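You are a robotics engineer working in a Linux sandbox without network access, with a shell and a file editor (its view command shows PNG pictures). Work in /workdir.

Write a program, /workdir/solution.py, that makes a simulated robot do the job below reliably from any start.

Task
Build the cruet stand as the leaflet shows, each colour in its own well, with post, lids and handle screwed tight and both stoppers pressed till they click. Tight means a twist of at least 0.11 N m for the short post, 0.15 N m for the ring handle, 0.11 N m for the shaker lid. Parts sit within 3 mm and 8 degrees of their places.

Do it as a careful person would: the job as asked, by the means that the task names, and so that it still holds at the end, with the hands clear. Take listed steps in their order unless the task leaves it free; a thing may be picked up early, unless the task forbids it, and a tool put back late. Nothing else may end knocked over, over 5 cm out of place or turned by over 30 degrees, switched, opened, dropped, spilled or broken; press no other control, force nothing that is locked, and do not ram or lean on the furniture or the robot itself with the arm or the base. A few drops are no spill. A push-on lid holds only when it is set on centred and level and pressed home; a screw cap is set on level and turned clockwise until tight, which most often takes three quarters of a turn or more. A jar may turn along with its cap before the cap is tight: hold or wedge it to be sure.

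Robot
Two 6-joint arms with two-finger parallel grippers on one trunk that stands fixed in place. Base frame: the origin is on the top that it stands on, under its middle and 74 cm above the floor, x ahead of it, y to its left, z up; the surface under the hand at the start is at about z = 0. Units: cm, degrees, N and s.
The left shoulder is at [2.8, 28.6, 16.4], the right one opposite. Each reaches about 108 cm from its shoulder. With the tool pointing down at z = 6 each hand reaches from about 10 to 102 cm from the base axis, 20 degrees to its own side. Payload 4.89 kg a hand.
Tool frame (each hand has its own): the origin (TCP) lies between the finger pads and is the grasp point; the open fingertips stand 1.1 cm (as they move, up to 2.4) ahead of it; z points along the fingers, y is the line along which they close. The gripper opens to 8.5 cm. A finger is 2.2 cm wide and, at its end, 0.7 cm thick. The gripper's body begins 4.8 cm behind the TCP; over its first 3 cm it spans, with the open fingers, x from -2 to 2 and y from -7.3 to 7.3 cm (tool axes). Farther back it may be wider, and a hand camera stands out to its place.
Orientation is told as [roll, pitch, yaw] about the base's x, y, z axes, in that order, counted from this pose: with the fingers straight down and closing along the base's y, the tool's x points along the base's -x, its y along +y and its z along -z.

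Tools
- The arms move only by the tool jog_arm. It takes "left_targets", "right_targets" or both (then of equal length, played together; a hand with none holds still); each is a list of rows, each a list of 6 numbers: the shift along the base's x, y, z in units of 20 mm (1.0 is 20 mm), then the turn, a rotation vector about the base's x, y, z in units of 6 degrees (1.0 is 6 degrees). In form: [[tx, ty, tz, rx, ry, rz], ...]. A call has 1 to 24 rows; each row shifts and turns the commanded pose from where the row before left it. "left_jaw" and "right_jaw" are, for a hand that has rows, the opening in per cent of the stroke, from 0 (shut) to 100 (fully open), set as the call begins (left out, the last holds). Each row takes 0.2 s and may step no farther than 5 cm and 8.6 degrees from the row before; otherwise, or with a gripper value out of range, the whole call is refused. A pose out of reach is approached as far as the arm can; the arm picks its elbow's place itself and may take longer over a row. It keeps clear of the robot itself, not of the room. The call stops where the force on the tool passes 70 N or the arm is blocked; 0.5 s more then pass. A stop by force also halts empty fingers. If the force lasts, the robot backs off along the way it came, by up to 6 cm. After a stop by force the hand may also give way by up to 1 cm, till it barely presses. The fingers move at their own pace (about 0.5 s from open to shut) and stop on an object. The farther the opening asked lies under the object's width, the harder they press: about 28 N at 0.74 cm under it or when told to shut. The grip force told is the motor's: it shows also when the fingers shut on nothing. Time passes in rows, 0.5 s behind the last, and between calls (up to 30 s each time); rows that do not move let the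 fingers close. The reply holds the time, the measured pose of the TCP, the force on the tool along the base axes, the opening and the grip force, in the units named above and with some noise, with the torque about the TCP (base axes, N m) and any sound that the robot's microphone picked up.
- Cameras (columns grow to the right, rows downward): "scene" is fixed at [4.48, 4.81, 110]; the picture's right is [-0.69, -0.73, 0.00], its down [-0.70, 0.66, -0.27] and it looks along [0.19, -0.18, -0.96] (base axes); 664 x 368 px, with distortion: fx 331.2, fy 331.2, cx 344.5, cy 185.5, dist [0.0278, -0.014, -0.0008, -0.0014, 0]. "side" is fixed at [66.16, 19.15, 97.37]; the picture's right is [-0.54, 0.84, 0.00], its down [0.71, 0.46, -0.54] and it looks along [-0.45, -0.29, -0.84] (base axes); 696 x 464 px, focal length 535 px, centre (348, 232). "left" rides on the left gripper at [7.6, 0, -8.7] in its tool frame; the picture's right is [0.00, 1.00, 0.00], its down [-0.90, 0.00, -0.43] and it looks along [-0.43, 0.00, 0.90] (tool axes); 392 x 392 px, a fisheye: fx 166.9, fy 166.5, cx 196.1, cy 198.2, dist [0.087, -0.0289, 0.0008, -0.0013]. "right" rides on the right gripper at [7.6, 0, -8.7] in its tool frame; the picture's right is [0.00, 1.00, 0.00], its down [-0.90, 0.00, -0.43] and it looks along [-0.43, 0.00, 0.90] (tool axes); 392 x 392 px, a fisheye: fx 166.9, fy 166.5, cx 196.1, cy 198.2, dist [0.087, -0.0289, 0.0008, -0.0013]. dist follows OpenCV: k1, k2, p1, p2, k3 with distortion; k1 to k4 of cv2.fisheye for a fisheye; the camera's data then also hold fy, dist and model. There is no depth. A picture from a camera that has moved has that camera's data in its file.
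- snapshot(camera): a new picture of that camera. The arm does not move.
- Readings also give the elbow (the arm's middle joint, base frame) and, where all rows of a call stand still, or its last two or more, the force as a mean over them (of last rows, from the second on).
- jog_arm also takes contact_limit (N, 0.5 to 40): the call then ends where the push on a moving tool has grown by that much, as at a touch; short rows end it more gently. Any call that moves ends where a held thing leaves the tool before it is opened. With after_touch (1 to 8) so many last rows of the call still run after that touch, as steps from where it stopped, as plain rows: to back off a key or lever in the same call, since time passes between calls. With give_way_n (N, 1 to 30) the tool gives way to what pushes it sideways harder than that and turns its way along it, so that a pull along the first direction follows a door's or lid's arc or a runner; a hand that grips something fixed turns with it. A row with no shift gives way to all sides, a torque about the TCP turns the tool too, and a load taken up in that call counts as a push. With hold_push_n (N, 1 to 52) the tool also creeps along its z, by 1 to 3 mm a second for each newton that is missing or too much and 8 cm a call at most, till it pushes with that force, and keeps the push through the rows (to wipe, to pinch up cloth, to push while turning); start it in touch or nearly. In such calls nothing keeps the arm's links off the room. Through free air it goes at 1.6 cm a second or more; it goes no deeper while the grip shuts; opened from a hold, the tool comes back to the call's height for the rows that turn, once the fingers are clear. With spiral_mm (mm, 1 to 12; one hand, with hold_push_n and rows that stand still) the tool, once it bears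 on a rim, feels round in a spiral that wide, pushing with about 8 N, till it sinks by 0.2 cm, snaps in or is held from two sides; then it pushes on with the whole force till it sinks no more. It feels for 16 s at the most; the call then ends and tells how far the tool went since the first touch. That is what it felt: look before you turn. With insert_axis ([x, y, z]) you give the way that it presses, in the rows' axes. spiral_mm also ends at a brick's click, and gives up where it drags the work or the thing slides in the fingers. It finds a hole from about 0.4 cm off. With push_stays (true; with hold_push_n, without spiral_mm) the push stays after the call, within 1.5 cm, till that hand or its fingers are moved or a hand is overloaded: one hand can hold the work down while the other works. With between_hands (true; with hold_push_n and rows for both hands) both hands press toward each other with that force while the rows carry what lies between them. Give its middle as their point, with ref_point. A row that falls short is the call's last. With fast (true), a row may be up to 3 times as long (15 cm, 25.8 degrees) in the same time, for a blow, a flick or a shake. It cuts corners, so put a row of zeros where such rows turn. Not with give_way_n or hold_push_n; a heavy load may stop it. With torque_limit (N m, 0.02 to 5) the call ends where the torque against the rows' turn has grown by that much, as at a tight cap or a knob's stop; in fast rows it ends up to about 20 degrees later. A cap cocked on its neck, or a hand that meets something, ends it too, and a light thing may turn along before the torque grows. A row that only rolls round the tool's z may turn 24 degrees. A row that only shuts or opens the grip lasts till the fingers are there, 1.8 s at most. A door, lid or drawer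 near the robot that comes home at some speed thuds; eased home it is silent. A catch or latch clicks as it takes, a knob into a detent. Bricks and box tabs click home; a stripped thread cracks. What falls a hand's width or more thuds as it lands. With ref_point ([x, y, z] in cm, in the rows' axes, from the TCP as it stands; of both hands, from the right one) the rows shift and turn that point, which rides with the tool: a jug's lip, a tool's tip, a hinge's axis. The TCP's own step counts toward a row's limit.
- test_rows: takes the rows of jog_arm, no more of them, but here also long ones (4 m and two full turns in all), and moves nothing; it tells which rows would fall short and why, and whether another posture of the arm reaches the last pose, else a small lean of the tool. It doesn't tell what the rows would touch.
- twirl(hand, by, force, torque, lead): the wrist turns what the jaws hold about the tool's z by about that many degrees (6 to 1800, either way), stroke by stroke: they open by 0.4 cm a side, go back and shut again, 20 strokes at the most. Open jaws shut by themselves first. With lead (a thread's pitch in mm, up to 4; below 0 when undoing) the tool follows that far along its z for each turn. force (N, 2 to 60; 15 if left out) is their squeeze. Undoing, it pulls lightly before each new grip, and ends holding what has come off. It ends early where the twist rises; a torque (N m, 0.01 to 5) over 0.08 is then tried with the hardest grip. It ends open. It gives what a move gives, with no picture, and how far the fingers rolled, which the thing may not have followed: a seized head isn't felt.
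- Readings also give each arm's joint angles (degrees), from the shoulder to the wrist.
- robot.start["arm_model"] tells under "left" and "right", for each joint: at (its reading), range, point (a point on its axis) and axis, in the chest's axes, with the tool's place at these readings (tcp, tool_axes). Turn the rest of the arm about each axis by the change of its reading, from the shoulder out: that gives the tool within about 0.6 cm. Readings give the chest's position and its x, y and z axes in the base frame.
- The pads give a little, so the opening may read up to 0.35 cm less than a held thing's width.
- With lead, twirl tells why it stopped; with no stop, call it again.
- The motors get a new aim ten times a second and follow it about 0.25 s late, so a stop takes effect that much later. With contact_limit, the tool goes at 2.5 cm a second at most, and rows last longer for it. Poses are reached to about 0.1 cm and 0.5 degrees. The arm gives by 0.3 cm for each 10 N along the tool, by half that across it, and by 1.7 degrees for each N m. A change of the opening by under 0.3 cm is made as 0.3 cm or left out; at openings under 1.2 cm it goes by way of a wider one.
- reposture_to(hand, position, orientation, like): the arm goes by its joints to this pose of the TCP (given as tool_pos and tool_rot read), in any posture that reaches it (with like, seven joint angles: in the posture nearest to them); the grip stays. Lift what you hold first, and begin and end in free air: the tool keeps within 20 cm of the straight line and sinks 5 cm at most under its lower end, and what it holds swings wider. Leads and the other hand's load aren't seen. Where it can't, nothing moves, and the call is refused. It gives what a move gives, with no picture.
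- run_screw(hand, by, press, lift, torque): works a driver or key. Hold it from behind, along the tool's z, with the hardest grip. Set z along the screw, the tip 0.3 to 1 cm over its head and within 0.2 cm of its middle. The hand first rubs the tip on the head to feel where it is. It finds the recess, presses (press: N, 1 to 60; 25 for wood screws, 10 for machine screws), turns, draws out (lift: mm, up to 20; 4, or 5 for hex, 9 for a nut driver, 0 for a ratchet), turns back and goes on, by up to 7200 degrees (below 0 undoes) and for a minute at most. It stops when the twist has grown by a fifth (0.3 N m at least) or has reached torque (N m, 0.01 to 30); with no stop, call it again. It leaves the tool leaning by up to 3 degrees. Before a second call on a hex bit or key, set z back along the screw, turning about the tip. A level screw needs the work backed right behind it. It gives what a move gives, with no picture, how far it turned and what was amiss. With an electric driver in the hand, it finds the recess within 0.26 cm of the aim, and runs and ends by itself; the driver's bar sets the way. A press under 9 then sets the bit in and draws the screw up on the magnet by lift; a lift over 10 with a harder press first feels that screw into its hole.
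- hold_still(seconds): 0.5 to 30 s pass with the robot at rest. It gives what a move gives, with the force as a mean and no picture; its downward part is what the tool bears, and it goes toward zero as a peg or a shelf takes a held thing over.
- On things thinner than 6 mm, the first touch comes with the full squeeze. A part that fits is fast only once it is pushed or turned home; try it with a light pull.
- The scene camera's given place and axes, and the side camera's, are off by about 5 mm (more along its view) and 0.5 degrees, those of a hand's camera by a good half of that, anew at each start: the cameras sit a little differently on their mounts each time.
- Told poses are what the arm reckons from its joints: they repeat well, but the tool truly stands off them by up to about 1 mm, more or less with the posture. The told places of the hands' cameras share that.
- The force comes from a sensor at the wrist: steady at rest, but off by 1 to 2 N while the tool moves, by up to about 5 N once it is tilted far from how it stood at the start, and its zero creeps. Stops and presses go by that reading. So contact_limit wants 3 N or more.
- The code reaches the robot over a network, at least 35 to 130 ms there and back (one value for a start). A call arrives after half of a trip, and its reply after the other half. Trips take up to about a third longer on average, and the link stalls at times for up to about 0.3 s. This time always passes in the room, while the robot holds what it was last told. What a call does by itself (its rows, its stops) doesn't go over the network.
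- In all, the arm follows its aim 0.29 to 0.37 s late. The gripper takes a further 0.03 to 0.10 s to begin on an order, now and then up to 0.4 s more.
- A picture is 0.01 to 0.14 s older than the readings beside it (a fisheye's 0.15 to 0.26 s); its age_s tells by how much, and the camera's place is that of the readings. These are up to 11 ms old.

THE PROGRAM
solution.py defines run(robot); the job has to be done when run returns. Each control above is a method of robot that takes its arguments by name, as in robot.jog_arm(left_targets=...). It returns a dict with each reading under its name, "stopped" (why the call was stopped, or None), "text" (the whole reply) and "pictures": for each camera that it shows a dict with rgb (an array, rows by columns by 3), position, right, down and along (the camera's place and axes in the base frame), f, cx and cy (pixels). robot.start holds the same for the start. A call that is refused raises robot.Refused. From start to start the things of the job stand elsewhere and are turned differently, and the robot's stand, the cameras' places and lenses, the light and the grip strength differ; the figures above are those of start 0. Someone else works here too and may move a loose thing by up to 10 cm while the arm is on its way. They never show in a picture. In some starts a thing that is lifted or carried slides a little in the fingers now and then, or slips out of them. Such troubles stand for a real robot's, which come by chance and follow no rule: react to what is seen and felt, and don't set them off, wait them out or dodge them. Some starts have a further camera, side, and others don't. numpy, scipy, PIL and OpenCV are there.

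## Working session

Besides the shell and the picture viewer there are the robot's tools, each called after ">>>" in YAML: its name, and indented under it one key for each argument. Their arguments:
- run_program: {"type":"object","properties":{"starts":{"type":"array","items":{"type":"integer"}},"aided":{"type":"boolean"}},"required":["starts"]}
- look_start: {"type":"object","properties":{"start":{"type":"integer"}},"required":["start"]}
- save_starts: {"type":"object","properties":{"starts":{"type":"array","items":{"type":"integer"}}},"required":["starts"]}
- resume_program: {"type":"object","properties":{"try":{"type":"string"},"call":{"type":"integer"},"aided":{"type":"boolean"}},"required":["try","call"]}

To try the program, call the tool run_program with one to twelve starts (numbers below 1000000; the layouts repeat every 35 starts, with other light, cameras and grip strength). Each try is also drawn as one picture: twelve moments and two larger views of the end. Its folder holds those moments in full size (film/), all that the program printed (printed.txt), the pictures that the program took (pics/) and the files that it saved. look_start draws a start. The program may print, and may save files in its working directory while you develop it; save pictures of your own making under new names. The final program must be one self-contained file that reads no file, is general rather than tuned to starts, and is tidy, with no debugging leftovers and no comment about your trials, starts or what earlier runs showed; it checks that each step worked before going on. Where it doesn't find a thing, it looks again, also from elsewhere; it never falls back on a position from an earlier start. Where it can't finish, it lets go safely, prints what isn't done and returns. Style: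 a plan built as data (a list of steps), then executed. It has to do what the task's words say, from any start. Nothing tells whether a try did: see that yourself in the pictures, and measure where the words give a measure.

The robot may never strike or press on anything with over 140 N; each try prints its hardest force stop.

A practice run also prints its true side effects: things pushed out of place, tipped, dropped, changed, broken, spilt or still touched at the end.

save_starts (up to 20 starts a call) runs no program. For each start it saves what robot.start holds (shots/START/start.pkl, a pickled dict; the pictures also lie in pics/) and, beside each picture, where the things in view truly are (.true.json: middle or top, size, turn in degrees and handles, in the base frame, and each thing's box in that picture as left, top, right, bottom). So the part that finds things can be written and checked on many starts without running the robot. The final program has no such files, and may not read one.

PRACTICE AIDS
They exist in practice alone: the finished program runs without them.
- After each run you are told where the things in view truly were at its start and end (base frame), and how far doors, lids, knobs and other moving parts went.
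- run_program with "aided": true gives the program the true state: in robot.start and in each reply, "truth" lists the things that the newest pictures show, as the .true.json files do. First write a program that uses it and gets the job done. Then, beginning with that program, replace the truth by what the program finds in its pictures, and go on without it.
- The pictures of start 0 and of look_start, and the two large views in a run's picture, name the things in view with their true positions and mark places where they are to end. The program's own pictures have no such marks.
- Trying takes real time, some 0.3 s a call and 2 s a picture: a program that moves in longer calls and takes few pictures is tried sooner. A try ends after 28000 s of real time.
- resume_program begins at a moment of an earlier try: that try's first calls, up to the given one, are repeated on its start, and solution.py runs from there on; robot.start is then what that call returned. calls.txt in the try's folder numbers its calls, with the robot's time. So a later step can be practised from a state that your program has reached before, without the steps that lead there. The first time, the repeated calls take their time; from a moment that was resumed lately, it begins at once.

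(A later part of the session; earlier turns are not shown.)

```bash
cd /workdir; wc -l src/*; cat dev/build.sh
```

```text
    11 src/00_head.py
   157 src/10_geometry.py
   113 src/20_robot.py
   197 src/30_parts.py
   253 src/40_vision.py
    97 src/45_edges.py
   299 src/50_arm.py
   119 src/60_cell.py
   259 src/70_eyes.py
   272 src/80_skills.py
   298 src/85_fitting.py
    54 src/90_plan.py
  2129 total
#!/bin/bash
# build.sh [extra files]: concatenates src/ (and dev extras) into solution.py and tmp/sol.py
cd /workdir
python3 - "$@" <<'P'
import glob,sys
parts=[open(f).read().strip('\n') for f in sorted(glob.glob('src/*.py'))+sys.argv[1:]]
t='\n\n\n'.join(parts)+'\n'
open('solution.py','w').write(t); open('tmp/sol.py','w').write(t)
P
```

```bash
cd /workdir && dev/build.sh dev/harness.py && cat tmp/cfg.json && cat src/00_head.py src/10_geometry.py src/20_robot.py src/30_parts.py
```

```text
{"watch":0}
"""Builds the cruet stand: finds the parts with the hand cameras, then works through PLAN."""

import itertools
from contextlib import suppress
from copy import copy
from dataclasses import dataclass, replace

import cv2
import numpy as np
from scipy import ndimage, optimize
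from scipy.spatial.transform import Rotation
# ----------------------------------------------------------------------------- geometry

UP = np.array([0.0, 0.0, 1.0])
DOWN = np.diag([-1.0, 1.0, -1.0])
YAWS = np.arange(0.0, 360, 15)


def heading(deg):
    """Level unit vector(s) at an angle from the base's x."""
    a = np.radians(deg)
    return np.stack([np.cos(a), np.sin(a), np.zeros_like(a)], -1)


def bearing(v):
    return float(np.degrees(np.arctan2(v[1], v[0])))


def wrap(deg, period=360.0):
    return (deg + period / 2) % period - period / 2


def turn(axis, deg):
    return Rotation.from_rotvec(np.asarray(axis, float) * deg, degrees=True).as_matrix()


def tool_axes(yaw, tilt=0.0):
    """Tool axes with the wrist leaning by `tilt` toward `yaw`; the camera is on the far side."""
    return turn(UP, yaw) @ turn([0, 1, 0], tilt) @ DOWN


def at_height(p, z):
    return np.array([p[0], p[1], z], float)


def ramp(x, low, high):
    return np.clip((x - low) / (high - low), 0, 1)


def unit(v):
    return v / np.linalg.norm(v, axis=-1, keepdims=True)


def lengths(points):
    """How far each of the points lies along the line through them."""
    return np.r_[0, np.cumsum(np.linalg.norm(np.diff(points, axis=0), axis=1))]


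def interpolated(marks, along, rows):
    return np.stack([np.interp(marks, along, column) for column in rows.T], 1)


class Pose:
    """A place and three axes (the columns of R)."""

    def __init__(self, p, R=None):
        self.p = np.array(p, float)
        self.R = np.eye(3) if R is None else np.array(R, float)

    def __matmul__(self, other):
        return Pose(self.p + self.R @ other.p, self.R @ other.R)

    def __call__(self, points):
        return np.asarray(points, float) @ self.R.T + self.p

    def inverse(self):
        return Pose(-self.R.T @ self.p, self.R.T)

    def shifted(self, d):
        return Pose(self.p + d, self.R)

    def turned(self, axis, deg, about=None):
        T, c = turn(axis, deg), self.p if about is None else about
        return Pose(c + T @ (self.p - c), T @ self.R)

    def step_to(self, other):
        """Shift (cm) and rotation vector (degrees) that lead to the other pose."""
        return other.p - self.p, Rotation.from_matrix(other.R @ self.R.T).as_rotvec(degrees=True)

    def distance(self, other):
        """A measure in cm in which six degrees count as one."""
        return np.linalg.norm(self.p - other.p) + 6.75 * np.linalg.norm(self.R - other.R)

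    def line_to(self, other, cm, deg):
        d, w = self.step_to(other)
        n = max(1, int(np.ceil(max(np.linalg.norm(d) / cm, np.linalg.norm(w) / deg))))
        return [Pose(self.p + d * k / n, turn(w, k / n) @ self.R) for k in range(1, n + 1)]

    @property
    def yaw(self):
        return bearing(self.R[:, 0])


class Solid:
    """A box (three half sizes) or a cylinder along z (radius, half length)."""

    def __init__(self, pose, half, colour='grey'):
        self.pose, self.half, self.colour = pose, np.array(half, float), colour

    def moved(self, pose):
        return Solid(pose @ self.pose, self.half, self.colour)

    @property
    def area(self):
        """Of its largest outline."""
        return 4 * np.prod(np.sort(self.half)[-2:])

    def skin(self, margin):
        """Points on the edges of the solid, grown by a margin."""
        half = self.half + margin
        if len(half) == 2:
            points = heading(np.arange(0.0, 360, 22.5))[:, None] * half[0] + np.linspace(-UP, UP, 2 + int(half[1] / 4)) * half[1]
        else:
            points = np.array(list(itertools.product((-1, -0.5, 0, 0.5, 1), repeat=3))) * half
        return self.pose(points.reshape(-1, 3))

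    def distance(self, points):
        q = np.abs((points - self.pose.p) @ self.pose.R)
        if len(self.half) == 2:
            q = np.stack([np.hypot(q[..., 0], q[..., 1]), q[..., 2]], -1)
        q = q - self.half
        return np.linalg.norm(np.maximum(q, 0), axis=-1) + np.minimum(q.max(-1), 0)


def rod(a, b, radius, colour='grey'):
    a, b = np.array(a, float), np.array(b, float)
    z = unit(b - a)
    x = unit(np.cross([0.6, 0.8, 0.01], z))
    return Solid(Pose((a + b) / 2, np.stack([x, np.cross(z, x), z], 1)), [radius, np.linalg.norm(b - a) / 2], colour)


def box(x, y, z, colour='grey'):
    spans = np.array([x, y, z], float)
    return Solid(Pose(spans.mean(1)), np.ptp(spans, axis=1) / 2, colour)


def beads(a, b, radius, n):
    """n balls (x, y, z, radius) from a to b; a and b may be arrays of points."""
    t = np.linspace(0, 1, n)[:, None]
    p = np.asarray(a, float)[..., None, :] * (1 - t) + np.asarray(b, float)[..., None, :] * t
    return np.concatenate([p, np.full(p.shape[:-1] + (1,), radius)], -1)


def carried(balls, p, R):
    """Balls given in a frame, as they stand for each of many poses of that frame."""
    centres = np.einsum('nij,kj->nki', R, balls[:, :3]) + p[:, None]
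    return np.concatenate([centres, np.broadcast_to(balls[:, 3:], centres.shape[:2] + (1,))], -1)


def clearance(balls, solids):
    """The least gap between the balls (poses x balls x 4) and the solids, for each pose."""
    gap = np.full(len(balls), 10.0)
    centres, radii = balls[..., :3], balls[..., 3]
    low, high = centres.min((0, 1)), centres.max((0, 1))
    for solid in solids:
        if np.linalg.norm(solid.pose.p - np.clip(solid.pose.p, low, high)) < np.linalg.norm(solid.half) + radii.max() + 5:
            gap = np.minimum(gap, (solid.distance(centres) - radii).min(1))
    return gap
# ----------------------------------------------------------------------------- the robot's shape

STROKE = 8.53
CAMERA = np.array([7.6, 0.0, -8.7])
TRUNK = [rod([0, 0, 0], [0, 0, 10], 5.4), box([-11, 7.5], [-3.2, 3.2], [8, 13]), rod([0, 0, 11], [-20, 0, 100], 2.8)]


def fingertip(opening):
    """How far the fingertips stand ahead of the TCP."""
    return float(np.interp(opening, [0, 1.72, 3.44, 5.12, 6.84, STROKE], [2.39, 2.43, 2.34, 2.05, 1.67, 1.07]))


def finger_balls(opening):
    tip, pad, balls = fingertip(opening), opening / 2, []
    for s in (-1, 1):
        for x in (-0.78, 0, 0.78):
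            balls.append(beads([x, s * (pad + 0.37), tip - 0.35], [x, s * (pad + 0.45), tip - 1.6], 0.38, 3))
        for x in (-0.6, 0.6):
            balls.append(beads([x, s * (pad + 0.6), tip - 2.3], [x, s * (pad + 0.8), tip - 3.4], 0.6, 2))
        balls.append(beads([0, s * (pad + 0.7), tip - 1.1], [0, s * (pad + 1.0), tip - 3.2], 0.6, 3))
    return np.concatenate(balls)


def palm_balls(opening):
    """The fingers' links, the gripper's body and the camera."""
    tip, pad, balls = fingertip(opening), opening / 2, []
    knuckle = np.interp(opening, [0, STROKE / 2, STROKE], [-6.3, -7.3, -8.7])
    for s in (-1, 1):
        joint = [0, s * (pad + 2.5), tip - 5.1]
        balls.append(beads([0, s * (pad + 1.5), tip - 4.5], joint, 1.1, 2))
        balls.append(beads(joint, [0, s * 5.9, knuckle], 1.15, 4)[1:])
        for x in (-1.2, 1.2):
            balls.append(beads([x, s * (pad + 0.8), tip - 4.3], [x, s * 1.3, -7.0], 0.85, 4))
    balls.append(beads([0, 0, -8.8], [0, 0, -14.0], 4.2, 3))
    balls.append(beads([4.0, 0, -13.0], [6.5, 0, -11.5], 1.6, 2))
    balls.append(beads([8.0, -0.8, -9.9], [8.0, 0.8, -9.9], 2.4, 2))
    return np.concatenate(balls)


FINGERS = beads([0, -2.5, 0.5], [0, 2.5, 0.5], 1.8, 3)     # roughly, whatever their opening


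class Kinematics:
    """One arm with the elbow up. The left arm is worked out as the mirror image of a right one."""

    def __init__(self, model, chest):
        point, axis = np.array(model['point']), np.array(model['axis'])
        self.mirror = np.array([1.0, -np.sign(point[0, 1]), 1.0])
        self.base = point[0] + chest

        def across(i, j):
            return np.linalg.norm(np.cross(point[j] - point[i], axis[1]))

        self.upper, self.fore = across(1, 3), across(3, 4)
        self.side = abs((point[5] - point[0]) @ axis[1])
        self.link = abs((point[6] - point[5]) @ axis[5])
        self.length = abs((np.array(model['tcp']) - point[5]) @ axis[6])
        self.low, self.high = np.delete(np.array(model['range']), 2, axis=0).T

    @staticmethod
    def _plane(psi):
        zero = np.zeros_like(psi)
        return np.stack([np.cos(psi), np.sin(psi), zero], -1), np.stack([-np.sin(psi), np.cos(psi), zero], -1)

    def joints(self, p, R):
        """Joint angles (degrees) for many poses; NaN where a pose is out of reach."""
        x, z = R[:, :, 0] * self.mirror, R[:, :, 2] * self.mirror
        wrist = (p - self.base) * self.mirror - self.length * z
        with np.errstate(invalid='ignore'):
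            psi = np.arctan2(wrist[:, 1], wrist[:, 0]) - np.arcsin(self.side / np.hypot(wrist[:, 0], wrist[:, 1]))
            out, lateral = self._plane(psi)
            slope = np.arctan2((z * out).sum(1), z[:, 2]) % (2 * np.pi) - np.pi / 2
            r = (wrist * out).sum(1) - self.link * np.sin(slope)
            h = wrist[:, 2] - self.link * np.cos(slope)
            elbow = np.arccos((r * r + h * h - self.upper ** 2 - self.fore ** 2) / (2 * self.upper * self.fore))
        lift = np.arctan2(r, h) - np.arctan2(self.fore * np.sin(elbow), self.upper + self.fore * np.cos(elbow))
        back = -(np.sin(slope)[:, None] * out + np.cos(slope)[:, None] * UP)
        roll = np.arctan2((np.cross(back, x) * z).sum(1), (back * x).sum(1))
        swing = np.arccos(np.clip((z * lateral).sum(1), -1, 1))
        return np.degrees(np.stack([psi, lift, elbow, lift + elbow + np.pi / 2 - slope, swing, roll], 1))

    def chain(self, q):
        """Tool places, tool axes and the links' balls for many sets of joint angles."""
        psi, lift, elbow, bend, swing, roll = np.radians(q).T
        out, lateral = self._plane(psi)

        def along(angle):
            return np.sin(angle)[:, None] * out + np.cos(angle)[:, None] * UP

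        slope = lift + elbow + np.pi / 2 - bend
        d = along(slope)
        z = np.cos(swing)[:, None] * lateral + np.sin(swing)[:, None] * along(slope + np.pi / 2)
        x = -np.cos(roll)[:, None] * d - np.sin(roll)[:, None] * np.cross(z, d)
        e = self.upper * along(lift)
        w1 = e + self.fore * along(lift + elbow)
        w2 = w1 + self.side * lateral
        w3 = w2 + self.link * d
        balls = np.concatenate([
            beads(5 * lateral, 15.5 * lateral, 6.1, 4),
            beads(13.8 * lateral + 0.15 * e, 13.8 * lateral + 0.85 * e, 5.4, 7),
            beads(e + 15 * lateral, e, 6.4, 4),
            beads(e + 0.15 * (w1 - e), w1, 4.6, 8),
            beads(w1 - 2 * lateral, w2, 4.4, 5),
            beads(w2 - 2.5 * d, w3, 4.4, 4),
            beads(w3 - 2.5 * z, w3 + 8 * z, 4.4, 4)], 1)
        balls[..., :3] = balls[..., :3] * self.mirror + self.base
        x, z = x * self.mirror, z * self.mirror
        return w3 * self.mirror + self.base + self.length * z, np.stack([x, np.cross(z, x), z], 2), balls

    def slack(self, q):
        """Degrees left to the nearest end of a joint's range, or to the wrist's dead point."""
        room = np.minimum(q - self.low, self.high - q).min(1)
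        return np.nan_to_num(np.minimum(room, np.minimum(q[:, 4], 180 - q[:, 4]) - 15), nan=-99.0)
# ----------------------------------------------------------------------------- the parts

def drum(radius, low, high, colour='grey'):
    return Solid(Pose([0, 0, (low + high) / 2]), [radius, (high - low) / 2], colour)


def slab(length, width, low, high, colour='grey'):
    return box([-length / 2, length / 2], [-width / 2, width / 2], [low, high], colour)


@dataclass
class Grip:
    pose: Pose              # of the tool, in the part's frame
    width: float
    play: float = 1.3       # how much wider the fingers come down
    cost: float = 0.0
    erects: bool = True     # the part can be stood upright in this grip
    spin: float = 0.0       # about a round part's axis, which brings the hand to the side that is up when it lies

    @property
    def opening(self):
        return self.width + self.play

    @property
    def hold(self):
        return self.pose.inverse() @ Pose([0, 0, 0], turn(UP, self.spin))


@dataclass(eq=False)
class Kind:
    """A part's shape in its own frame: z up as it is fitted, the origin under its middle."""
    solids: list
    width: float = 0.0      # between the pads, gripped from above
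    tips: float = 0.0       # where the fingertips are then
    top: float = 0.0        # the upper end of what the pads may take in a slanted grip
    rolls: bool = False     # it is round and may lie on its side
    stands: bool = True     # it can stand upright on the table
    shifts: tuple = (-1, 1, 1.65)    # how far along the lying part the fingers may move to find room
    mouth: int = 0          # the open end (1 upper, -1 lower) of a part whose outline is the same either way up
    more_grips: tuple = ()
    holes: tuple = ()
    look: tuple = ()        # what is compared with the pictures, if not the solids

    @property
    def height(self):
        return float(max(s.skin(0)[:, 2].max() for s in self.solids))

    @property
    def axis_height(self):
        """Of the part lying on its side."""
        return max(self.width / 2, 0.5)

    @property
    def on_head(self):
        return Pose(UP * self.height, DOWN)

    def resting_ways(self, fallen):
        """The ways of resting on a level top that pictures can tell apart."""
        ways = [Pose([0, 0, 0])] * self.stands + [self.on_head] * (fallen and self is STOPPER)
        return ways + [on_side(UP * self.axis_height, 0)] * (self.rolls and (fallen or self.height > self.width))

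    def top_grip(self, yaw):
        return Pose(UP * (self.tips + fingertip(self.width)), tool_axes(yaw))

    def slanted_grip(self, yaw, slant, depth, flip):
        """The tool leans toward `yaw` by `slant`; a corner of the pads passes the axis by `depth`."""
        R = tool_axes(yaw + 180, -slant) if flip else tool_axes(yaw, slant)
        sin, cos = np.sin(np.radians(slant)), np.cos(np.radians(slant))
        z = max(self.top - depth * max(cos, 0) / sin, 0.3 + 2.2 * sin)
        tip = UP * (z - 1.1 * sin) - heading(yaw) * (depth - 1.1 * abs(cos))
        return Pose(tip - R[:, 2] * fingertip(self.width), R)

    def end_grip(self, lean, side):
        """Of the lying part, by its two ends."""
        R = turn(UP, lean) @ np.array([[side, 0, 0], [0, 0, -1], [0, side, 0]])
        sin, cos, above = abs(np.sin(np.radians(lean))), np.cos(np.radians(lean)), min(self.axis_height - 0.25, 1.0)
        inset = min(above / (sin + cos), 1.1) if lean else 1.1
        tip = UP * self.height / 2 + R[:, 2] * (above - inset * sin) / cos - R[:, 0] * np.sign(R[1, 0]) * (inset - 1.1)
        return Pose(tip - R[:, 2] * fingertip(self.height), R)

    def grips(self, way):
        """Every way to take the part, upright (1), lying (0) or on its head (-1), just to move it."""
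        found, flips, depth = [], (False, True), min(self.axis_height - 0.25, 1.3)
        if way > 0:
            found += [Grip(self.top_grip(yaw), self.width) for yaw in YAWS]
            for yaw, (slant, depth), flip in itertools.product(YAWS, ((25, 1.3), (45, 1.3), (60, 1.3), (50, 0.6)), flips):
                found.append(Grip(self.slanted_grip(yaw, slant, depth, flip), self.width, cost=0.008 * slant + 1.3 - depth))
        elif way < 0:
            for yaw, slant, flip in itertools.product(YAWS, (40, 55), flips):
                pose = self.on_head @ self.slanted_grip(90 - yaw, slant, depth, flip)
                found.append(Grip(pose, self.width, erects=False, spin=yaw))
        else:
            for shift, slant, flip in itertools.product([0, *self.shifts], (30, 45, 60, 70, 90, 115, 135), flips):
                erects = self.stands and slant <= 70 and not shift
                cost = 0.008 * abs(slant - (50 if erects else 90)) + 0.4 * min(abs(shift), 1.65)
                pose = self.slanted_grip(90, slant, depth, flip).shifted(UP * shift)
                found.append(Grip(pose, self.width, cost=cost, erects=erects))
            for shift, lean, side in itertools.product((0, -0.5, 0.5, -0.95, 0.95), (0, 25, -25, 45, -45), (1, -1)):
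                if self.height < STROKE - 1.2 and shift * lean <= 0:
                    cost = 0.4 + 0.008 * abs(lean) + 0.8 * abs(shift)
                    found.append(Grip(self.end_grip(lean, side).shifted([shift, 0, 0]), self.height, cost=cost, erects=False))
            found += self.more_grips
        return found + [replace(grip, play=0.7, cost=grip.cost + 0.7) for grip in found]


def ring_pinch(angle):
    """Of the lying handle, with one finger inside the ring and one outside."""
    ring = Pose(UP * RING_HEIGHT, turn([0, 1, 0], angle))
    tool = Pose([0, fingertip(1.15) - 0.3, RING_RADIUS - 0.23], [[1, 0, 0], [0, 0, -1], [0, 1, 0]])
    return [Grip(ring @ tool.turned([0, 1, 0], flip), 1.15, cost=1.0, erects=False) for flip in (0, 180)]


def shaker(colour):
    return Kind([drum(1.7, 0, 6.0, colour), drum(1.3, 6.0, 7.0, colour)], 3.4, 4.5, 5.4, True)


def cruet(colour):
    return Kind([drum(2.5, 0, 7.6, colour), drum(1.9, 7.6, 9.0, colour), drum(1.25, 9.0, 11.8, colour)],
                5.0, 5.6, 6.8, True)


# Where the leaflet puts each vessel, in the frame of the foot: x, y and the radius of the plate's hole.
WELLS = {'cup': (0.0, 4.1, 1.48), 'pepper': (3.18, -3.58, 1.78), 'salt': (-3.18, -3.58, 1.78),
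         'vinegar': (5.28, 2.2, 2.58), 'oil': (-5.28, 2.2, 2.58)}
FOOT_TOP, WELL_FLOOR, PLATE_SEAT, PLATE_TOP, STUD_TOP = 2.0, 1.2, 4.6, 4.9, 7.4
LENGTH, WIDTH, CORNER = 17.6, 12.4, 1.0
RING_HEIGHT, RING_RADIUS = 12.0, 1.9
RING = [[RING_RADIUS * np.sin(a), 0, RING_HEIGHT + RING_RADIUS * np.cos(a)] for a in np.linspace(0, 2 * np.pi, 11)]

LEAFLET = Kind([Solid(Pose([7.7, 0, 12.9], turn([0, 1, 0], 30)), [0.6, 22.0, 15.6]),
                box([4, 21], [-22, 22], [0, 6]), box([12, 21], [-22, 22], [0, 20])],
               look=(box([0, 5], [-21, 21], [0, 0.1], 'white'), box([-2.5, 0], [-24, 24], [0, 0.1], 'mat'),
                     box([0, 3], [21.5, 24], [0, 0.1], 'mat'), box([0, 3], [-24, -21.5], [0, 0.1], 'mat')))
FOOT = Kind([slab(LENGTH, WIDTH, 0, FOOT_TOP, 'wood'), drum(0.3, FOOT_TOP, 3.2)])
BLOCK = Kind([slab(16.0, 5.6, 0, 2.4, 'wood')], tips=0.8)
PLATE = Kind([slab(LENGTH, WIDTH, 0, 0.3), drum(1.0, 0.3, 1.8)], 2.0, 0.55, 1.8, holes=tuple(WELLS.values()))
POST = Kind([drum(0.9, 0, 2.6), drum(0.3, 2.6, 5.4)], 1.75, 0.6, 2.55, True)
CUP = Kind([drum(1.4, 0, 6.2, 'blue')], 2.8, 4.4, 5.2, True, mouth=1)
LID = Kind([drum(1.64, 0, 1.7)], 3.28, 0.3, 1.3, True, shifts=(), mouth=-1)
STOPPER = Kind([drum(0.68, 0, 1.3, 'wood'), drum(1.25, 1.3, 3.3, 'white')], 2.5, 1.55, 3.2, True)
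HANDLE = Kind([drum(0.65, 0, 2.2), drum(0.38, 2.2, RING_HEIGHT - RING_RADIUS)]
              + [rod(a, b, 0.34) for a, b in zip(RING, RING[1:])], 0.68, 10.1, 7.0, True, False, (-2.2, 2.4),
              more_grips=tuple(grip for angle in range(-90, 91, 45) for grip in ring_pinch(angle)))

# Large things come first: they are looked for in this order.
KINDS = {'leaflet': LEAFLET, 'foot': FOOT, 'block': BLOCK, 'plate': PLATE, 'vinegar': cruet('red'),
         'oil': cruet('yellow'), 'cup': CUP, 'pepper': shaker('black'), 'salt': shaker('white'), 'handle': HANDLE,
         'lid 1': LID, 'lid 2': LID, 'stopper 1': STOPPER, 'stopper 2': STOPPER, 'post': POST}


def on_side(place, yaw):
    """The pose of a part that lies with its top toward `yaw`, its own y pointing up."""
    z = heading(yaw)
    return Pose(place, np.stack([np.cross(UP, z), UP, z], 1))


class Thing:
    def __init__(self, name):
        self.name, self.kind = name, KINDS[name]
        self.pose = None        # in the base frame; None while it is unknown or in a hand
        self.last = None        # where it was when it went missing
        self.fitted = False     # it is part of the stand

    @property
    def way(self):
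        """1 upright, 0 lying, -1 on its head."""
        return round(self.pose.R[2, 2])

    @property
    def perched(self):
        """It rests on another thing."""
        return min(self.pose.p[2], self.pose(UP * self.kind.height)[2]) > 0.6 + self.kind.axis_height * (self.way == 0)

    @property
    def middle(self):
        return self.pose(UP * self.kind.height / 2)

    @property
    def top(self):
        return max(s.skin(0)[:, 2].max() for s in self.solids())

    def solids(self):
        return [] if self.pose is None else [s.moved(self.pose) for s in self.kind.solids]

    def balls(self, pose=Pose([0, 0, 0])):
        """Balls that cover the part in a pose."""
        balls = []
        for s in self.kind.solids:
            if len(s.half) == 2:
                r, h = s.half
                reach = max(h - r / 2, 0)
                balls.append(beads(s.pose(-UP * reach), s.pose(UP * reach), r * 1.1, 1 + int(2 * reach / max(r, 1))))
            else:
                for y in (-1, 0, 1):
                    balls.append(beads(s.pose(s.half * [-1, y, 0]), s.pose(s.half * [1, y, 0]), 1.0, 7))
        balls = np.concatenate(balls)
        return np.c_[pose(balls[:, :3]), balls[:, 3]]
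```

```bash
cd /workdir && cat src/50_arm.py src/60_cell.py
```

```text
# ----------------------------------------------------------------------------- moving an arm

LINK_GAP = 2.6          # kept between the arm's links and the things
PARKED = [np.array([psi, -25, 85, 60, 90, 0.0]) for psi in (-35, -70, 0, 70)]


class Trouble(Exception):
    """Something did not work; the step may be tried again."""


class Blocked(Trouble):
    """An arm did not get where it was sent."""


def lowest(balls):
    return (balls[..., 2] - balls[..., 3]).min(-1)


def ball_gap(a, b):
    d = np.linalg.norm(a[..., :, None, :3] - b[..., None, :, :3], axis=-1)
    return (d - a[..., :, None, 3] - b[..., None, :, 3]).min((-1, -2))


def leg(a, b):
    return np.linspace(a, b, 2 + int(np.abs(a - b).max() / 2))


class Arm:
    def __init__(self, cell, side):
        start = cell.robot.start
        self.cell, self.side, self.other = cell, side, None
        self.kin = Kinematics(start['arm_model'][side], np.array(start['chest position']))
        self.load = None        # the thing in the fingers
        self.hold = None        # its pose in the tool frame
        self.span = 0.0         # its width between the pads
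        self.read(start)
        self.aim = self.pose    # what the arm was last told; rows count from there

    def read(self, reply):
        def value(key):
            return np.array(reply[f'{self.side}_{key}'])

        self.pose = Pose(value('tool_pos'), Rotation.from_euler('xyz', value('tool_rot'), degrees=True).as_matrix() @ DOWN)
        self.q = np.delete(value('joint angles'), 2)
        self.width, self.force, self.torque = float(value('width')), value('wrist_force'), value('wrist_torque')

    @property
    def load_pose(self):
        return self.pose @ self.hold

    def tool_for(self, load_pose):
        return load_pose @ self.hold.inverse()

    def slid(self, depth):
        """Takes note that the load hangs this much lower than was thought."""
        self.hold = self.pose.inverse() @ self.load_pose.shifted(-UP * depth)

    # -- plain moves

    def rows(self, poses):
        steps = [a.step_to(b) for a, b in zip([self.aim] + poses, poses)]
        return {f'{self.side}_targets': [[*map(float, d / 2), *map(float, w / 6)] for d, w in steps]}

    def jog(self, poses, opening=None, **options):
        """Plays a row for each pose. True if a limit among the options ended them."""
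        if opening is not None:
            options[f'{self.side}_jaw'] = float(np.clip(100 * opening / STROKE, 0, 100))
        while poses:
            way, poses = [self.aim] + poses[:24], poses[24:]
            reply = self.cell.call('jog_arm', **self.rows(way[1:]), **options)
            why = reply['stopped'] or 'out of reach' * ('out of reach' in reply['text'])
            self.aim = self.pose if why or 'contact_limit' in options else way[-1]
            if 'lies on the row' in reply['text']:
                passed = [pose for a, b in zip(way, way[1:]) for pose in a.line_to(b, 0.04, 0.5)]
                self.aim = min(passed, key=self.pose.distance)
            parted = 'left the tool' in why
            if self.load and (parted or self.width < self.span / 2):
                part, part.last = self.load, self.load_pose.p
                self.load = self.hold = None
                self.cell.fallen.add(part.kind)
                raise Trouble(f'the {part.name} has slipped out of the fingers')
            if 'asked' in why:
                return True
            if parted:
                ahead, *rest = way[min(1 + np.argmin([self.pose.distance(x) for x in way]), len(way) - 1):]
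                poses = self.pose.line_to(ahead, 3.0, 7.0) + rest + poses
            elif why:
                raise Blocked(f'the {self.side} arm stopped: {why}')
        return False

    def go(self, goal, pace=3.0, rest=0, **options):
        return self.jog(self.aim.line_to(goal, pace, 7.0) + [goal] * rest, **options)

    def shift(self, d, pace=3.0, rest=0, **options):
        return self.go(self.aim.shifted(d), pace, rest, **options)

    def touch(self, depth, force=4.5, pace=0.2):
        return self.shift(-UP * depth, pace, contact_limit=force)

    def approach(self, goal):
        if self.go(goal, 0.8, contact_limit=6):
            raise Trouble(f'the {self.side} hand met something on its way')

    def descend(self, goal):
        """Goes over the goal, then straight down to it, heeding any touch on the way."""
        over = Pose(at_height(goal.p, max(goal.p[2], self.aim.p[2])), goal.R)
        if self.aim.distance(over) > 0.3:
            self.go(over, rest=1)
        self.approach(goal)

    def roll(self, deg, pace=22.0, sink=0.0, **options):
        """Turns about the tool's z (clockwise from above), sinking along it meanwhile."""
        z, shares = self.aim.R[:, 2], np.linspace(0, 1, 1 + int(np.ceil(abs(deg) / pace)))[1:]
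        return self.jog([self.aim.turned(z, deg * t).shifted(z * sink * t) for t in shares], **options)

    def grip(self, opening):
        self.jog([self.aim] * 2, opening)

    def rest(self):
        self.jog([self.aim] * 2)

    def settle(self, goal):
        """Goes to a pose, and shifts for what the tool's slight lean there does to the load's lower end."""
        self.go(goal, rest=2)
        lean = np.cross(np.radians(self.pose.step_to(goal)[1]), self.load_pose.p - self.pose.p)
        if np.linalg.norm(lean) > 0.03:
            self.shift(lean, rest=1)

    # -- looking ahead

    def outline(self, q):
        p, R, links = self.kin.chain(np.atleast_2d(q))
        return np.concatenate([links, carried(np.r_[palm_balls(STROKE / 2), FINGERS], p, R)], 1)

    def gaps(self, q, opening, beside=None, spare=(), cruising=False):
        """Kinds of gap x sets of joint angles: the cm that are free beyond what is safe.

        `beside` is the other arm's posture. The fingers may touch the things in `spare`.
        """
        gaps = np.tile((self.kin.slack(q) - 3) / 4, (14, 1))
        ok = gaps[0] > -0.5
        if not ok.any():
            return gaps
        p, R, links = self.kin.chain(q[ok])
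        fingers, palm = carried(finger_balls(opening), p, R), carried(palm_balls(opening), p, R)
        beside = self.other.q if beside is None else beside
        solids, other = self.cell.solids(), self.other.outline(beside if beside.ndim == 1 else beside[ok])
        if cruising and self.load:
            palm = np.concatenate([palm, carried(self.load.balls(self.hold), p, R)], 1)
        hand = np.concatenate([fingers[:, ::6], palm], 1)
        outer = np.concatenate([links[:, 15:], hand], 1)
        gaps[1:12, ok] = [clearance(fingers, self.cell.solids(spare)) - 0.1, clearance(palm, solids) - 0.4,
                          clearance(links, solids) - LINK_GAP, lowest(palm) - 0.4, lowest(links[:, 28:]) - 2.0,
                          clearance(outer, self.cell.pedestals) - 1.9, clearance(fingers, self.cell.pedestals) - 3.65,
                          ball_gap(links[:, 28:], links[:, :11]) - 2.2,
                          np.minimum(ball_gap(links[:, 11:], other), ball_gap(hand, other[:, :-len(FINGERS)])) - 3.1,
                          ball_gap(hand, links[:, :11]) - 2.7, ball_gap(palm, links[:, 15:23]) - 1.0]
        if cruising:
            gaps[12:, ok] = [lowest(hand) - self.cell.cruise + 1.0, clearance(hand, solids) - 1.2]
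        return gaps

    def room(self, q, opening, start=None, **options):
        """The least gap for each set of joint angles; a gap that is too small at `start` is forgiven near there."""
        gaps = self.gaps(q, opening, **options)
        if start is not None:
            nearness = ramp(-np.abs(q - start).max(1), -40, -15)
            gaps += np.clip(0.2 - self.gaps(start[None], opening, **options), 0, 3.5) * np.nan_to_num(nearness)
        return gaps.min(0)

    def room_to_lift(self, q, part, beside):
        """The gap between the arms' upper links and a part that is lifted straight up."""
        column = np.concatenate([part.balls(part.pose.shifted(UP * h)) for h in range(0, 21, 4)])
        return np.minimum(ball_gap(self.kin.chain(q)[2][:, :11], column), ball_gap(self.other.outline(beside), column))

    def joints(self, poses):
        return self.kin.joints(np.array([x.p for x in poses]), np.array([x.R for x in poses]))

    def rate(self, ways, opening, **options):
        """The least room along each of several equally long lists of poses, and their joint angles."""
        q = self.joints([pose for way in ways for pose in way])
        room = self.room(q, opening, **options).reshape(len(ways), -1).min(1)
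        q = q.reshape(len(ways), -1, 6)
        room[np.abs(np.diff(q, axis=1)).max((1, 2), initial=0) > 100] = -99
        return room, q

    def lifted(self, pose, floor, opening):
        """The pose, raised if need be till hand and load are above `floor`."""
        balls = np.concatenate([finger_balls(opening), palm_balls(opening)] + ([self.load.balls(self.hold)] if self.load else []))
        return pose.shifted(UP * max(0.0, floor - (pose(balls[:, :3])[:, 2] - balls[:, 3]).min()))

    def rise(self, extra=0.0):
        self.go(self.lifted(Pose(at_height(self.aim.p, self.pose.p[2]), self.aim.R), self.cell.cruise + extra, self.width))

    def safe(self, q, opening, start):
        return all(self.room(some, opening, start, cruising=True).min() > -0.1 for some in (q[::8], q))

    def low_crossings(self, start, end, opening):
        """Yields safe ways for a load from one posture to another, on which it would not fall far, nor into the stand."""
        for corners in self.cell.detours(*self.kin.chain(np.array([start, end]))[0]):
            along, middle = lengths(corners), (start + end) / 2
            shares = np.linspace(0, 1, 3 + int(max(along[-1], np.abs(start - end).max() / 2)))
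            places = interpolated(shares * along[-1], along, corners)
            for via in (middle, np.r_[middle[:3], middle[1] + middle[2], 90, middle[5]]):
                axes = self.kin.chain(interpolated(shares, [0, 0.5, 1], np.array([start, via, end])))[1]
                q = self.joints([self.lifted(Pose(p, R), self.cell.cruise, opening) for p, R in zip(places, axes)])
                if np.abs(np.diff(q, axis=0)).max() < 12 and self.safe(q, opening, start):
                    yield [q]

    def plain_crossings(self, start, end, opening):
        """Yields safe ways through the air from one posture to another, as lists of legs."""
        middle = (start + end) / 2
        for via in (middle, np.r_[middle[0], 5, 70, 75, 90, middle[5]], np.r_[middle[0], PARKED[0][1:5], middle[5]]):
            q = np.concatenate([leg(start, via), leg(via, end)[1:]])
            if self.safe(q, opening, start):
                yield [q]

    def winding_crossings(self, start, end, opening):
        def safe(a, b):
            return self.safe(leg(a, b), opening, start)

        def length(*stops):
            return lengths(np.array([start, *stops, end]) * [3, 3, 2, 1, 1, 0.5])[-1]

        low, high = np.minimum(start, end) - [30, 35, 40, 40, 30, 20], np.maximum(start, end) + [30, 15, 20, 30, 30, 20]
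        vias = np.random.default_rng(0).uniform(low, high, (300, 6))
        vias = sorted(vias[self.room(vias, opening, cruising=True) > 1.5], key=length)[:50]
        pairs = itertools.product([v for v in vias if safe(start, v)], [v for v in vias if safe(v, end)])
        for a, b in sorted(pairs, key=lambda pair: length(*pair))[:30]:
            if safe(a, b):
                yield [leg(start, a), leg(a, b), leg(b, end)]

    def route(self, goal, opening, then=()):
        """Legs of joint angles to the goal: up, across and down. None if no safe way is found."""
        things, refusals = self.cell.things.values(), 0
        tries = [(self.low_crossings, cm) for cm in (0, 4, 9) if self.load]
        tries += [(self.plain_crossings, cm) for cm in (0, 4, 10, 18, 28)] + [(self.winding_crossings, cm) for cm in (0, 6)]
        for crossings, extra in tries:
            a, b = (self.lifted(x, self.cell.cruise + extra, opening) for x in (self.pose, goal))
            up, down = self.joints([self.pose] + self.pose.line_to(a, 2, 5)), self.joints([b] + b.line_to(goal, 2, 5))
            if self.room(np.concatenate([up, down]), min(opening, self.width), self.q, spare=things).min() > -0.3:
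                for across in itertools.islice(crossings(up[-1], down[0], opening), 2):
                    if self.accepted(np.concatenate(across + [down[-1:]]), then):
                        return [up, *across, down]
                    refusals += 1
            if refusals > 7:
                break
        return None

    def poses(self, q):
        return [Pose(p, R) for p, R in zip(*self.kin.chain(q)[:2])]

    def accepted(self, q, then):
        """Asks the controller whether it would follow these joint angles and then the given poses."""
        picks = np.unique(np.linspace(0, len(q) - 2, 22 - len(then)).round().astype(int))
        poses = self.poses(q[[*picks, -1]]) + list(then)
        try:
            return 'short' not in self.cell.robot.test_rows(**self.rows(poses))['text']
        except self.cell.robot.Refused:
            return False

    def follow(self, legs, goal, opening):
        """Drives along legs of joint angles, easing in and out of each."""
        poses = []
        for q in legs:
            fine = self.poses(q)
            cost = [max(np.linalg.norm(d) / 4.4, np.linalg.norm(w) / 7.6)
                    for d, w in (a.step_to(b) for a, b in zip(fine, fine[1:]))]
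            along = np.concatenate([[0], np.cumsum(cost)])
            if along[-1] > 0.01:
                n = int(np.ceil(along[-1] + 1.2))
                pace = np.minimum(1.0, 0.4 + 0.6 * np.minimum(np.arange(n), np.arange(n)[::-1]))
                marks = np.cumsum(pace) / pace.sum() * along[-1]
                poses += self.poses(interpolated(marks, along, q))
        try:
            self.jog(poses + [goal] * 2, opening)
        except Blocked:
            passed = [self.pose] + poses[:np.argmin([self.pose.distance(x) for x in poses])][::-1]
            self.jog([x for a, b in zip(passed, passed[1:]) for x in a.line_to(b, 4.0, 7.0)])
            raise

    def travel(self, goal, opening=None, then=()):
        """Goes to the goal by a safe way; False, with nothing moved, if there is none."""
        legs = self.route(goal, self.width if opening is None else opening, then)
        if legs is None:
            return False
        self.follow(legs, goal, opening)
        return True

    def assume(self, posture):
        return np.abs(self.q - posture)[:5].max() <= 3 or self.travel(self.poses(posture[None])[0])

    def give_way(self):
        """Parks as far from the other arm as it can."""
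        other = self.other.outline(self.other.q)
        return any(map(self.assume, sorted(self.cell.parkings(self), key=lambda q: -ball_gap(self.outline(q), other)[0])))

    def park(self, posture):
        if not (self.assume(posture) or self.other.give_way() and self.assume(posture)):
            raise Trouble(f'the {self.side} arm finds no way out')
# ----------------------------------------------------------------------------- the robot in its room

class Cell:
    """The two arms and what is known about the things round them."""

    def __init__(self, robot):
        self.robot = robot
        self.things = {name: Thing(name) for name in KINDS}
        self.foot, self.plate = self.things['foot'], self.things['plate']
        self.foot.fitted = True
        self.arms = [Arm(self, 'left'), Arm(self, 'right')]
        self.arms[0].other, self.arms[1].other = self.arms[::-1]
        self.pedestals = [rod(at_height(a.kin.base, 0), a.kin.base + UP * 6, 7.0) for a in self.arms]
        self.outline = None     # of the table
        self.wall = max(66.0, max(a.pose.p[0] for a in self.arms) + 9)
        self.cruise = 13.5      # hands and loads travel above the tallest part
        self.fallen = set()     # kinds of part that may now rest in any way
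        self.heard = ''
        self.whim = 0.0         # how much chance has to say in a choice, so that a failure is not repeated
        self.dice = np.random.default_rng(0)

    def call(self, name, **arguments):
        try:
            reply = getattr(self.robot, name)(**arguments)
        except self.robot.Refused as refusal:
            raise Trouble(f'refused: {refusal}') from refusal
        for arm in self.arms:
            arm.read(reply)
        self.heard += reply['text']
        return reply

    @property
    def stand(self):
        return [thing for thing in self.things.values() if thing.fitted]

    @property
    def deck(self):
        """The uppermost board of the stand."""
        return self.plate if self.plate.fitted else self.foot

    @property
    def missing(self):
        return [t for t in self.things.values() if t.pose is None and all(arm.load is not t for arm in self.arms)]

    def move_stand(self, old, new):
        """Takes note that the piece of the stand that was thought to be at `old` is at `new`."""
        change = new @ old.inverse()
        for thing in self.stand:
            thing.pose = change @ thing.pose

    def solids(self, without=()):
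        solids = TRUNK + [box([self.wall, self.wall + 10], [-150, 150], [0, 150])]
        if self.things['leaflet'].pose is None:
            solids.append(box([44, self.wall], [-45, 45], [0, 27]))
        return solids + [s for thing in self.things.values() if thing not in without for s in thing.solids()]

    def from_shoulders(self, points):
        return np.min([np.linalg.norm((points - arm.kin.base)[..., :2], axis=-1) for arm in self.arms], 0)

    def free_spots(self, part, radius, count=8):
        """Bare places on the table near the stand, with room for the fingers all round."""
        spots = plane([36, 0], 50, 2.0, 0).reshape(-1, 3)
        spots = spots[(inside(self.outline, spots) > radius + 5) & (self.from_shoulders(spots) > 25)]
        gap = clearance(beads(spots, spots + UP * 16, radius, 5), self.solids([part]))
        cost = 12 * np.maximum(0, 6.5 - gap) + 4 * np.maximum(0, 28 - self.from_shoulders(spots))
        cost += 3 * np.maximum(0, 24 - np.linalg.norm(spots, axis=1)) + 0.2 * np.abs(spots[:, 1])
        cost += 0.3 * np.linalg.norm(spots - self.foot.pose.p, axis=1)
        chosen = []
        for i in np.argsort(cost):
            if gap[i] > 2.5 and len(chosen) < count and all(np.linalg.norm(spots[i] - c) > 7 for c in chosen):
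                chosen.append(spots[i])
        return chosen

    def detours(self, start, end):
        """Ways, as arrays of their corners, that cross the stand only from its nearest edge; then the straight one."""
        frame, half = self.foot.pose, np.array([LENGTH / 2 + 4, WIDTH / 2 + 4])

        def gate(place):
            local = frame.inverse()(place)
            k = np.argmin(half - np.abs(local[:2]))
            local[k] = np.copysign(max(half[k], abs(local[k])), local[k])
            return local

        def passes(way):
            return not (np.abs(np.linspace(way[:-1], way[1:], 30)[..., :2]) < half - 1.5).all(-1).any()

        a, b = gate(start), gate(end)
        corners = [np.r_[half * side, (a[2] + b[2]) / 2] for side in itertools.product((-1, 1), repeat=2)]
        ways = [np.array([a, *via, b]) for n in range(3) for via in itertools.permutations(corners, n)]
        ways = sorted(filter(passes, ways), key=lambda way: lengths(way)[-1])[:4]
        central = np.linalg.norm((end - frame.p)[:2]) < 2
        return [np.array([start, *frame(way), end]) for way in ways if not central] + [np.array([start, end])]

    def parkings(self, arm):
        """Postures out of the way that this arm can swing to, the one it is in first."""
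        def swings_to(posture):
            q = np.linspace(np.r_[arm.q[0], posture[1:]], posture, 25)
            gaps = clearance(arm.kin.chain(q)[2][:, :6], self.solids())
            return gaps.min() >= min(LINK_GAP, gaps[0])

        postures = [p for p in PARKED if swings_to(p)] or [np.r_[arm.q[0], PARKED[0][1:]]]
        return sorted(postures, key=lambda p: np.abs(arm.q - p)[:5].max() > 3)

    def choices(self, ways, opening, spare=(), arms=None, bonus=0.0, lifts=None):
        """Yields (arm, the other arm's posture, index) for the safe ones among lists of tool poses, best first."""
        found = []
        for rank in range(len(PARKED)):
            for arm in arms or self.arms:
                for beside in self.parkings(arm.other)[rank:rank + 1]:
                    room, q = arm.rate(ways, opening, beside=beside, spare=spare)
                    if lifts and room.max() > 0:
                        room[room > 0] = np.minimum(room[room > 0], arm.room_to_lift(q[room > 0, -1], lifts, beside) / 4)
                    score = np.minimum(room, 1.0) + bonus - 0.3 * rank - 0.002 * np.abs(q[:, :, 5]).max(1)
                    score -= 0.004 * np.abs(q[:, 0, 2] - 110) + 0.15 * (np.abs(arm.other.q - beside)[:5].max() > 3)
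                    score -= self.whim * (self.dice.random(len(score)) + self.dice.random())
                    found += [(score[i], arm, beside, i) for i in np.nonzero(room > 0)[0]]
            found.sort(key=lambda c: -c[0])
            while found and (found[0][0] > 0.1 or rank == len(PARKED) - 1):
                yield found.pop(0)[1:]
```

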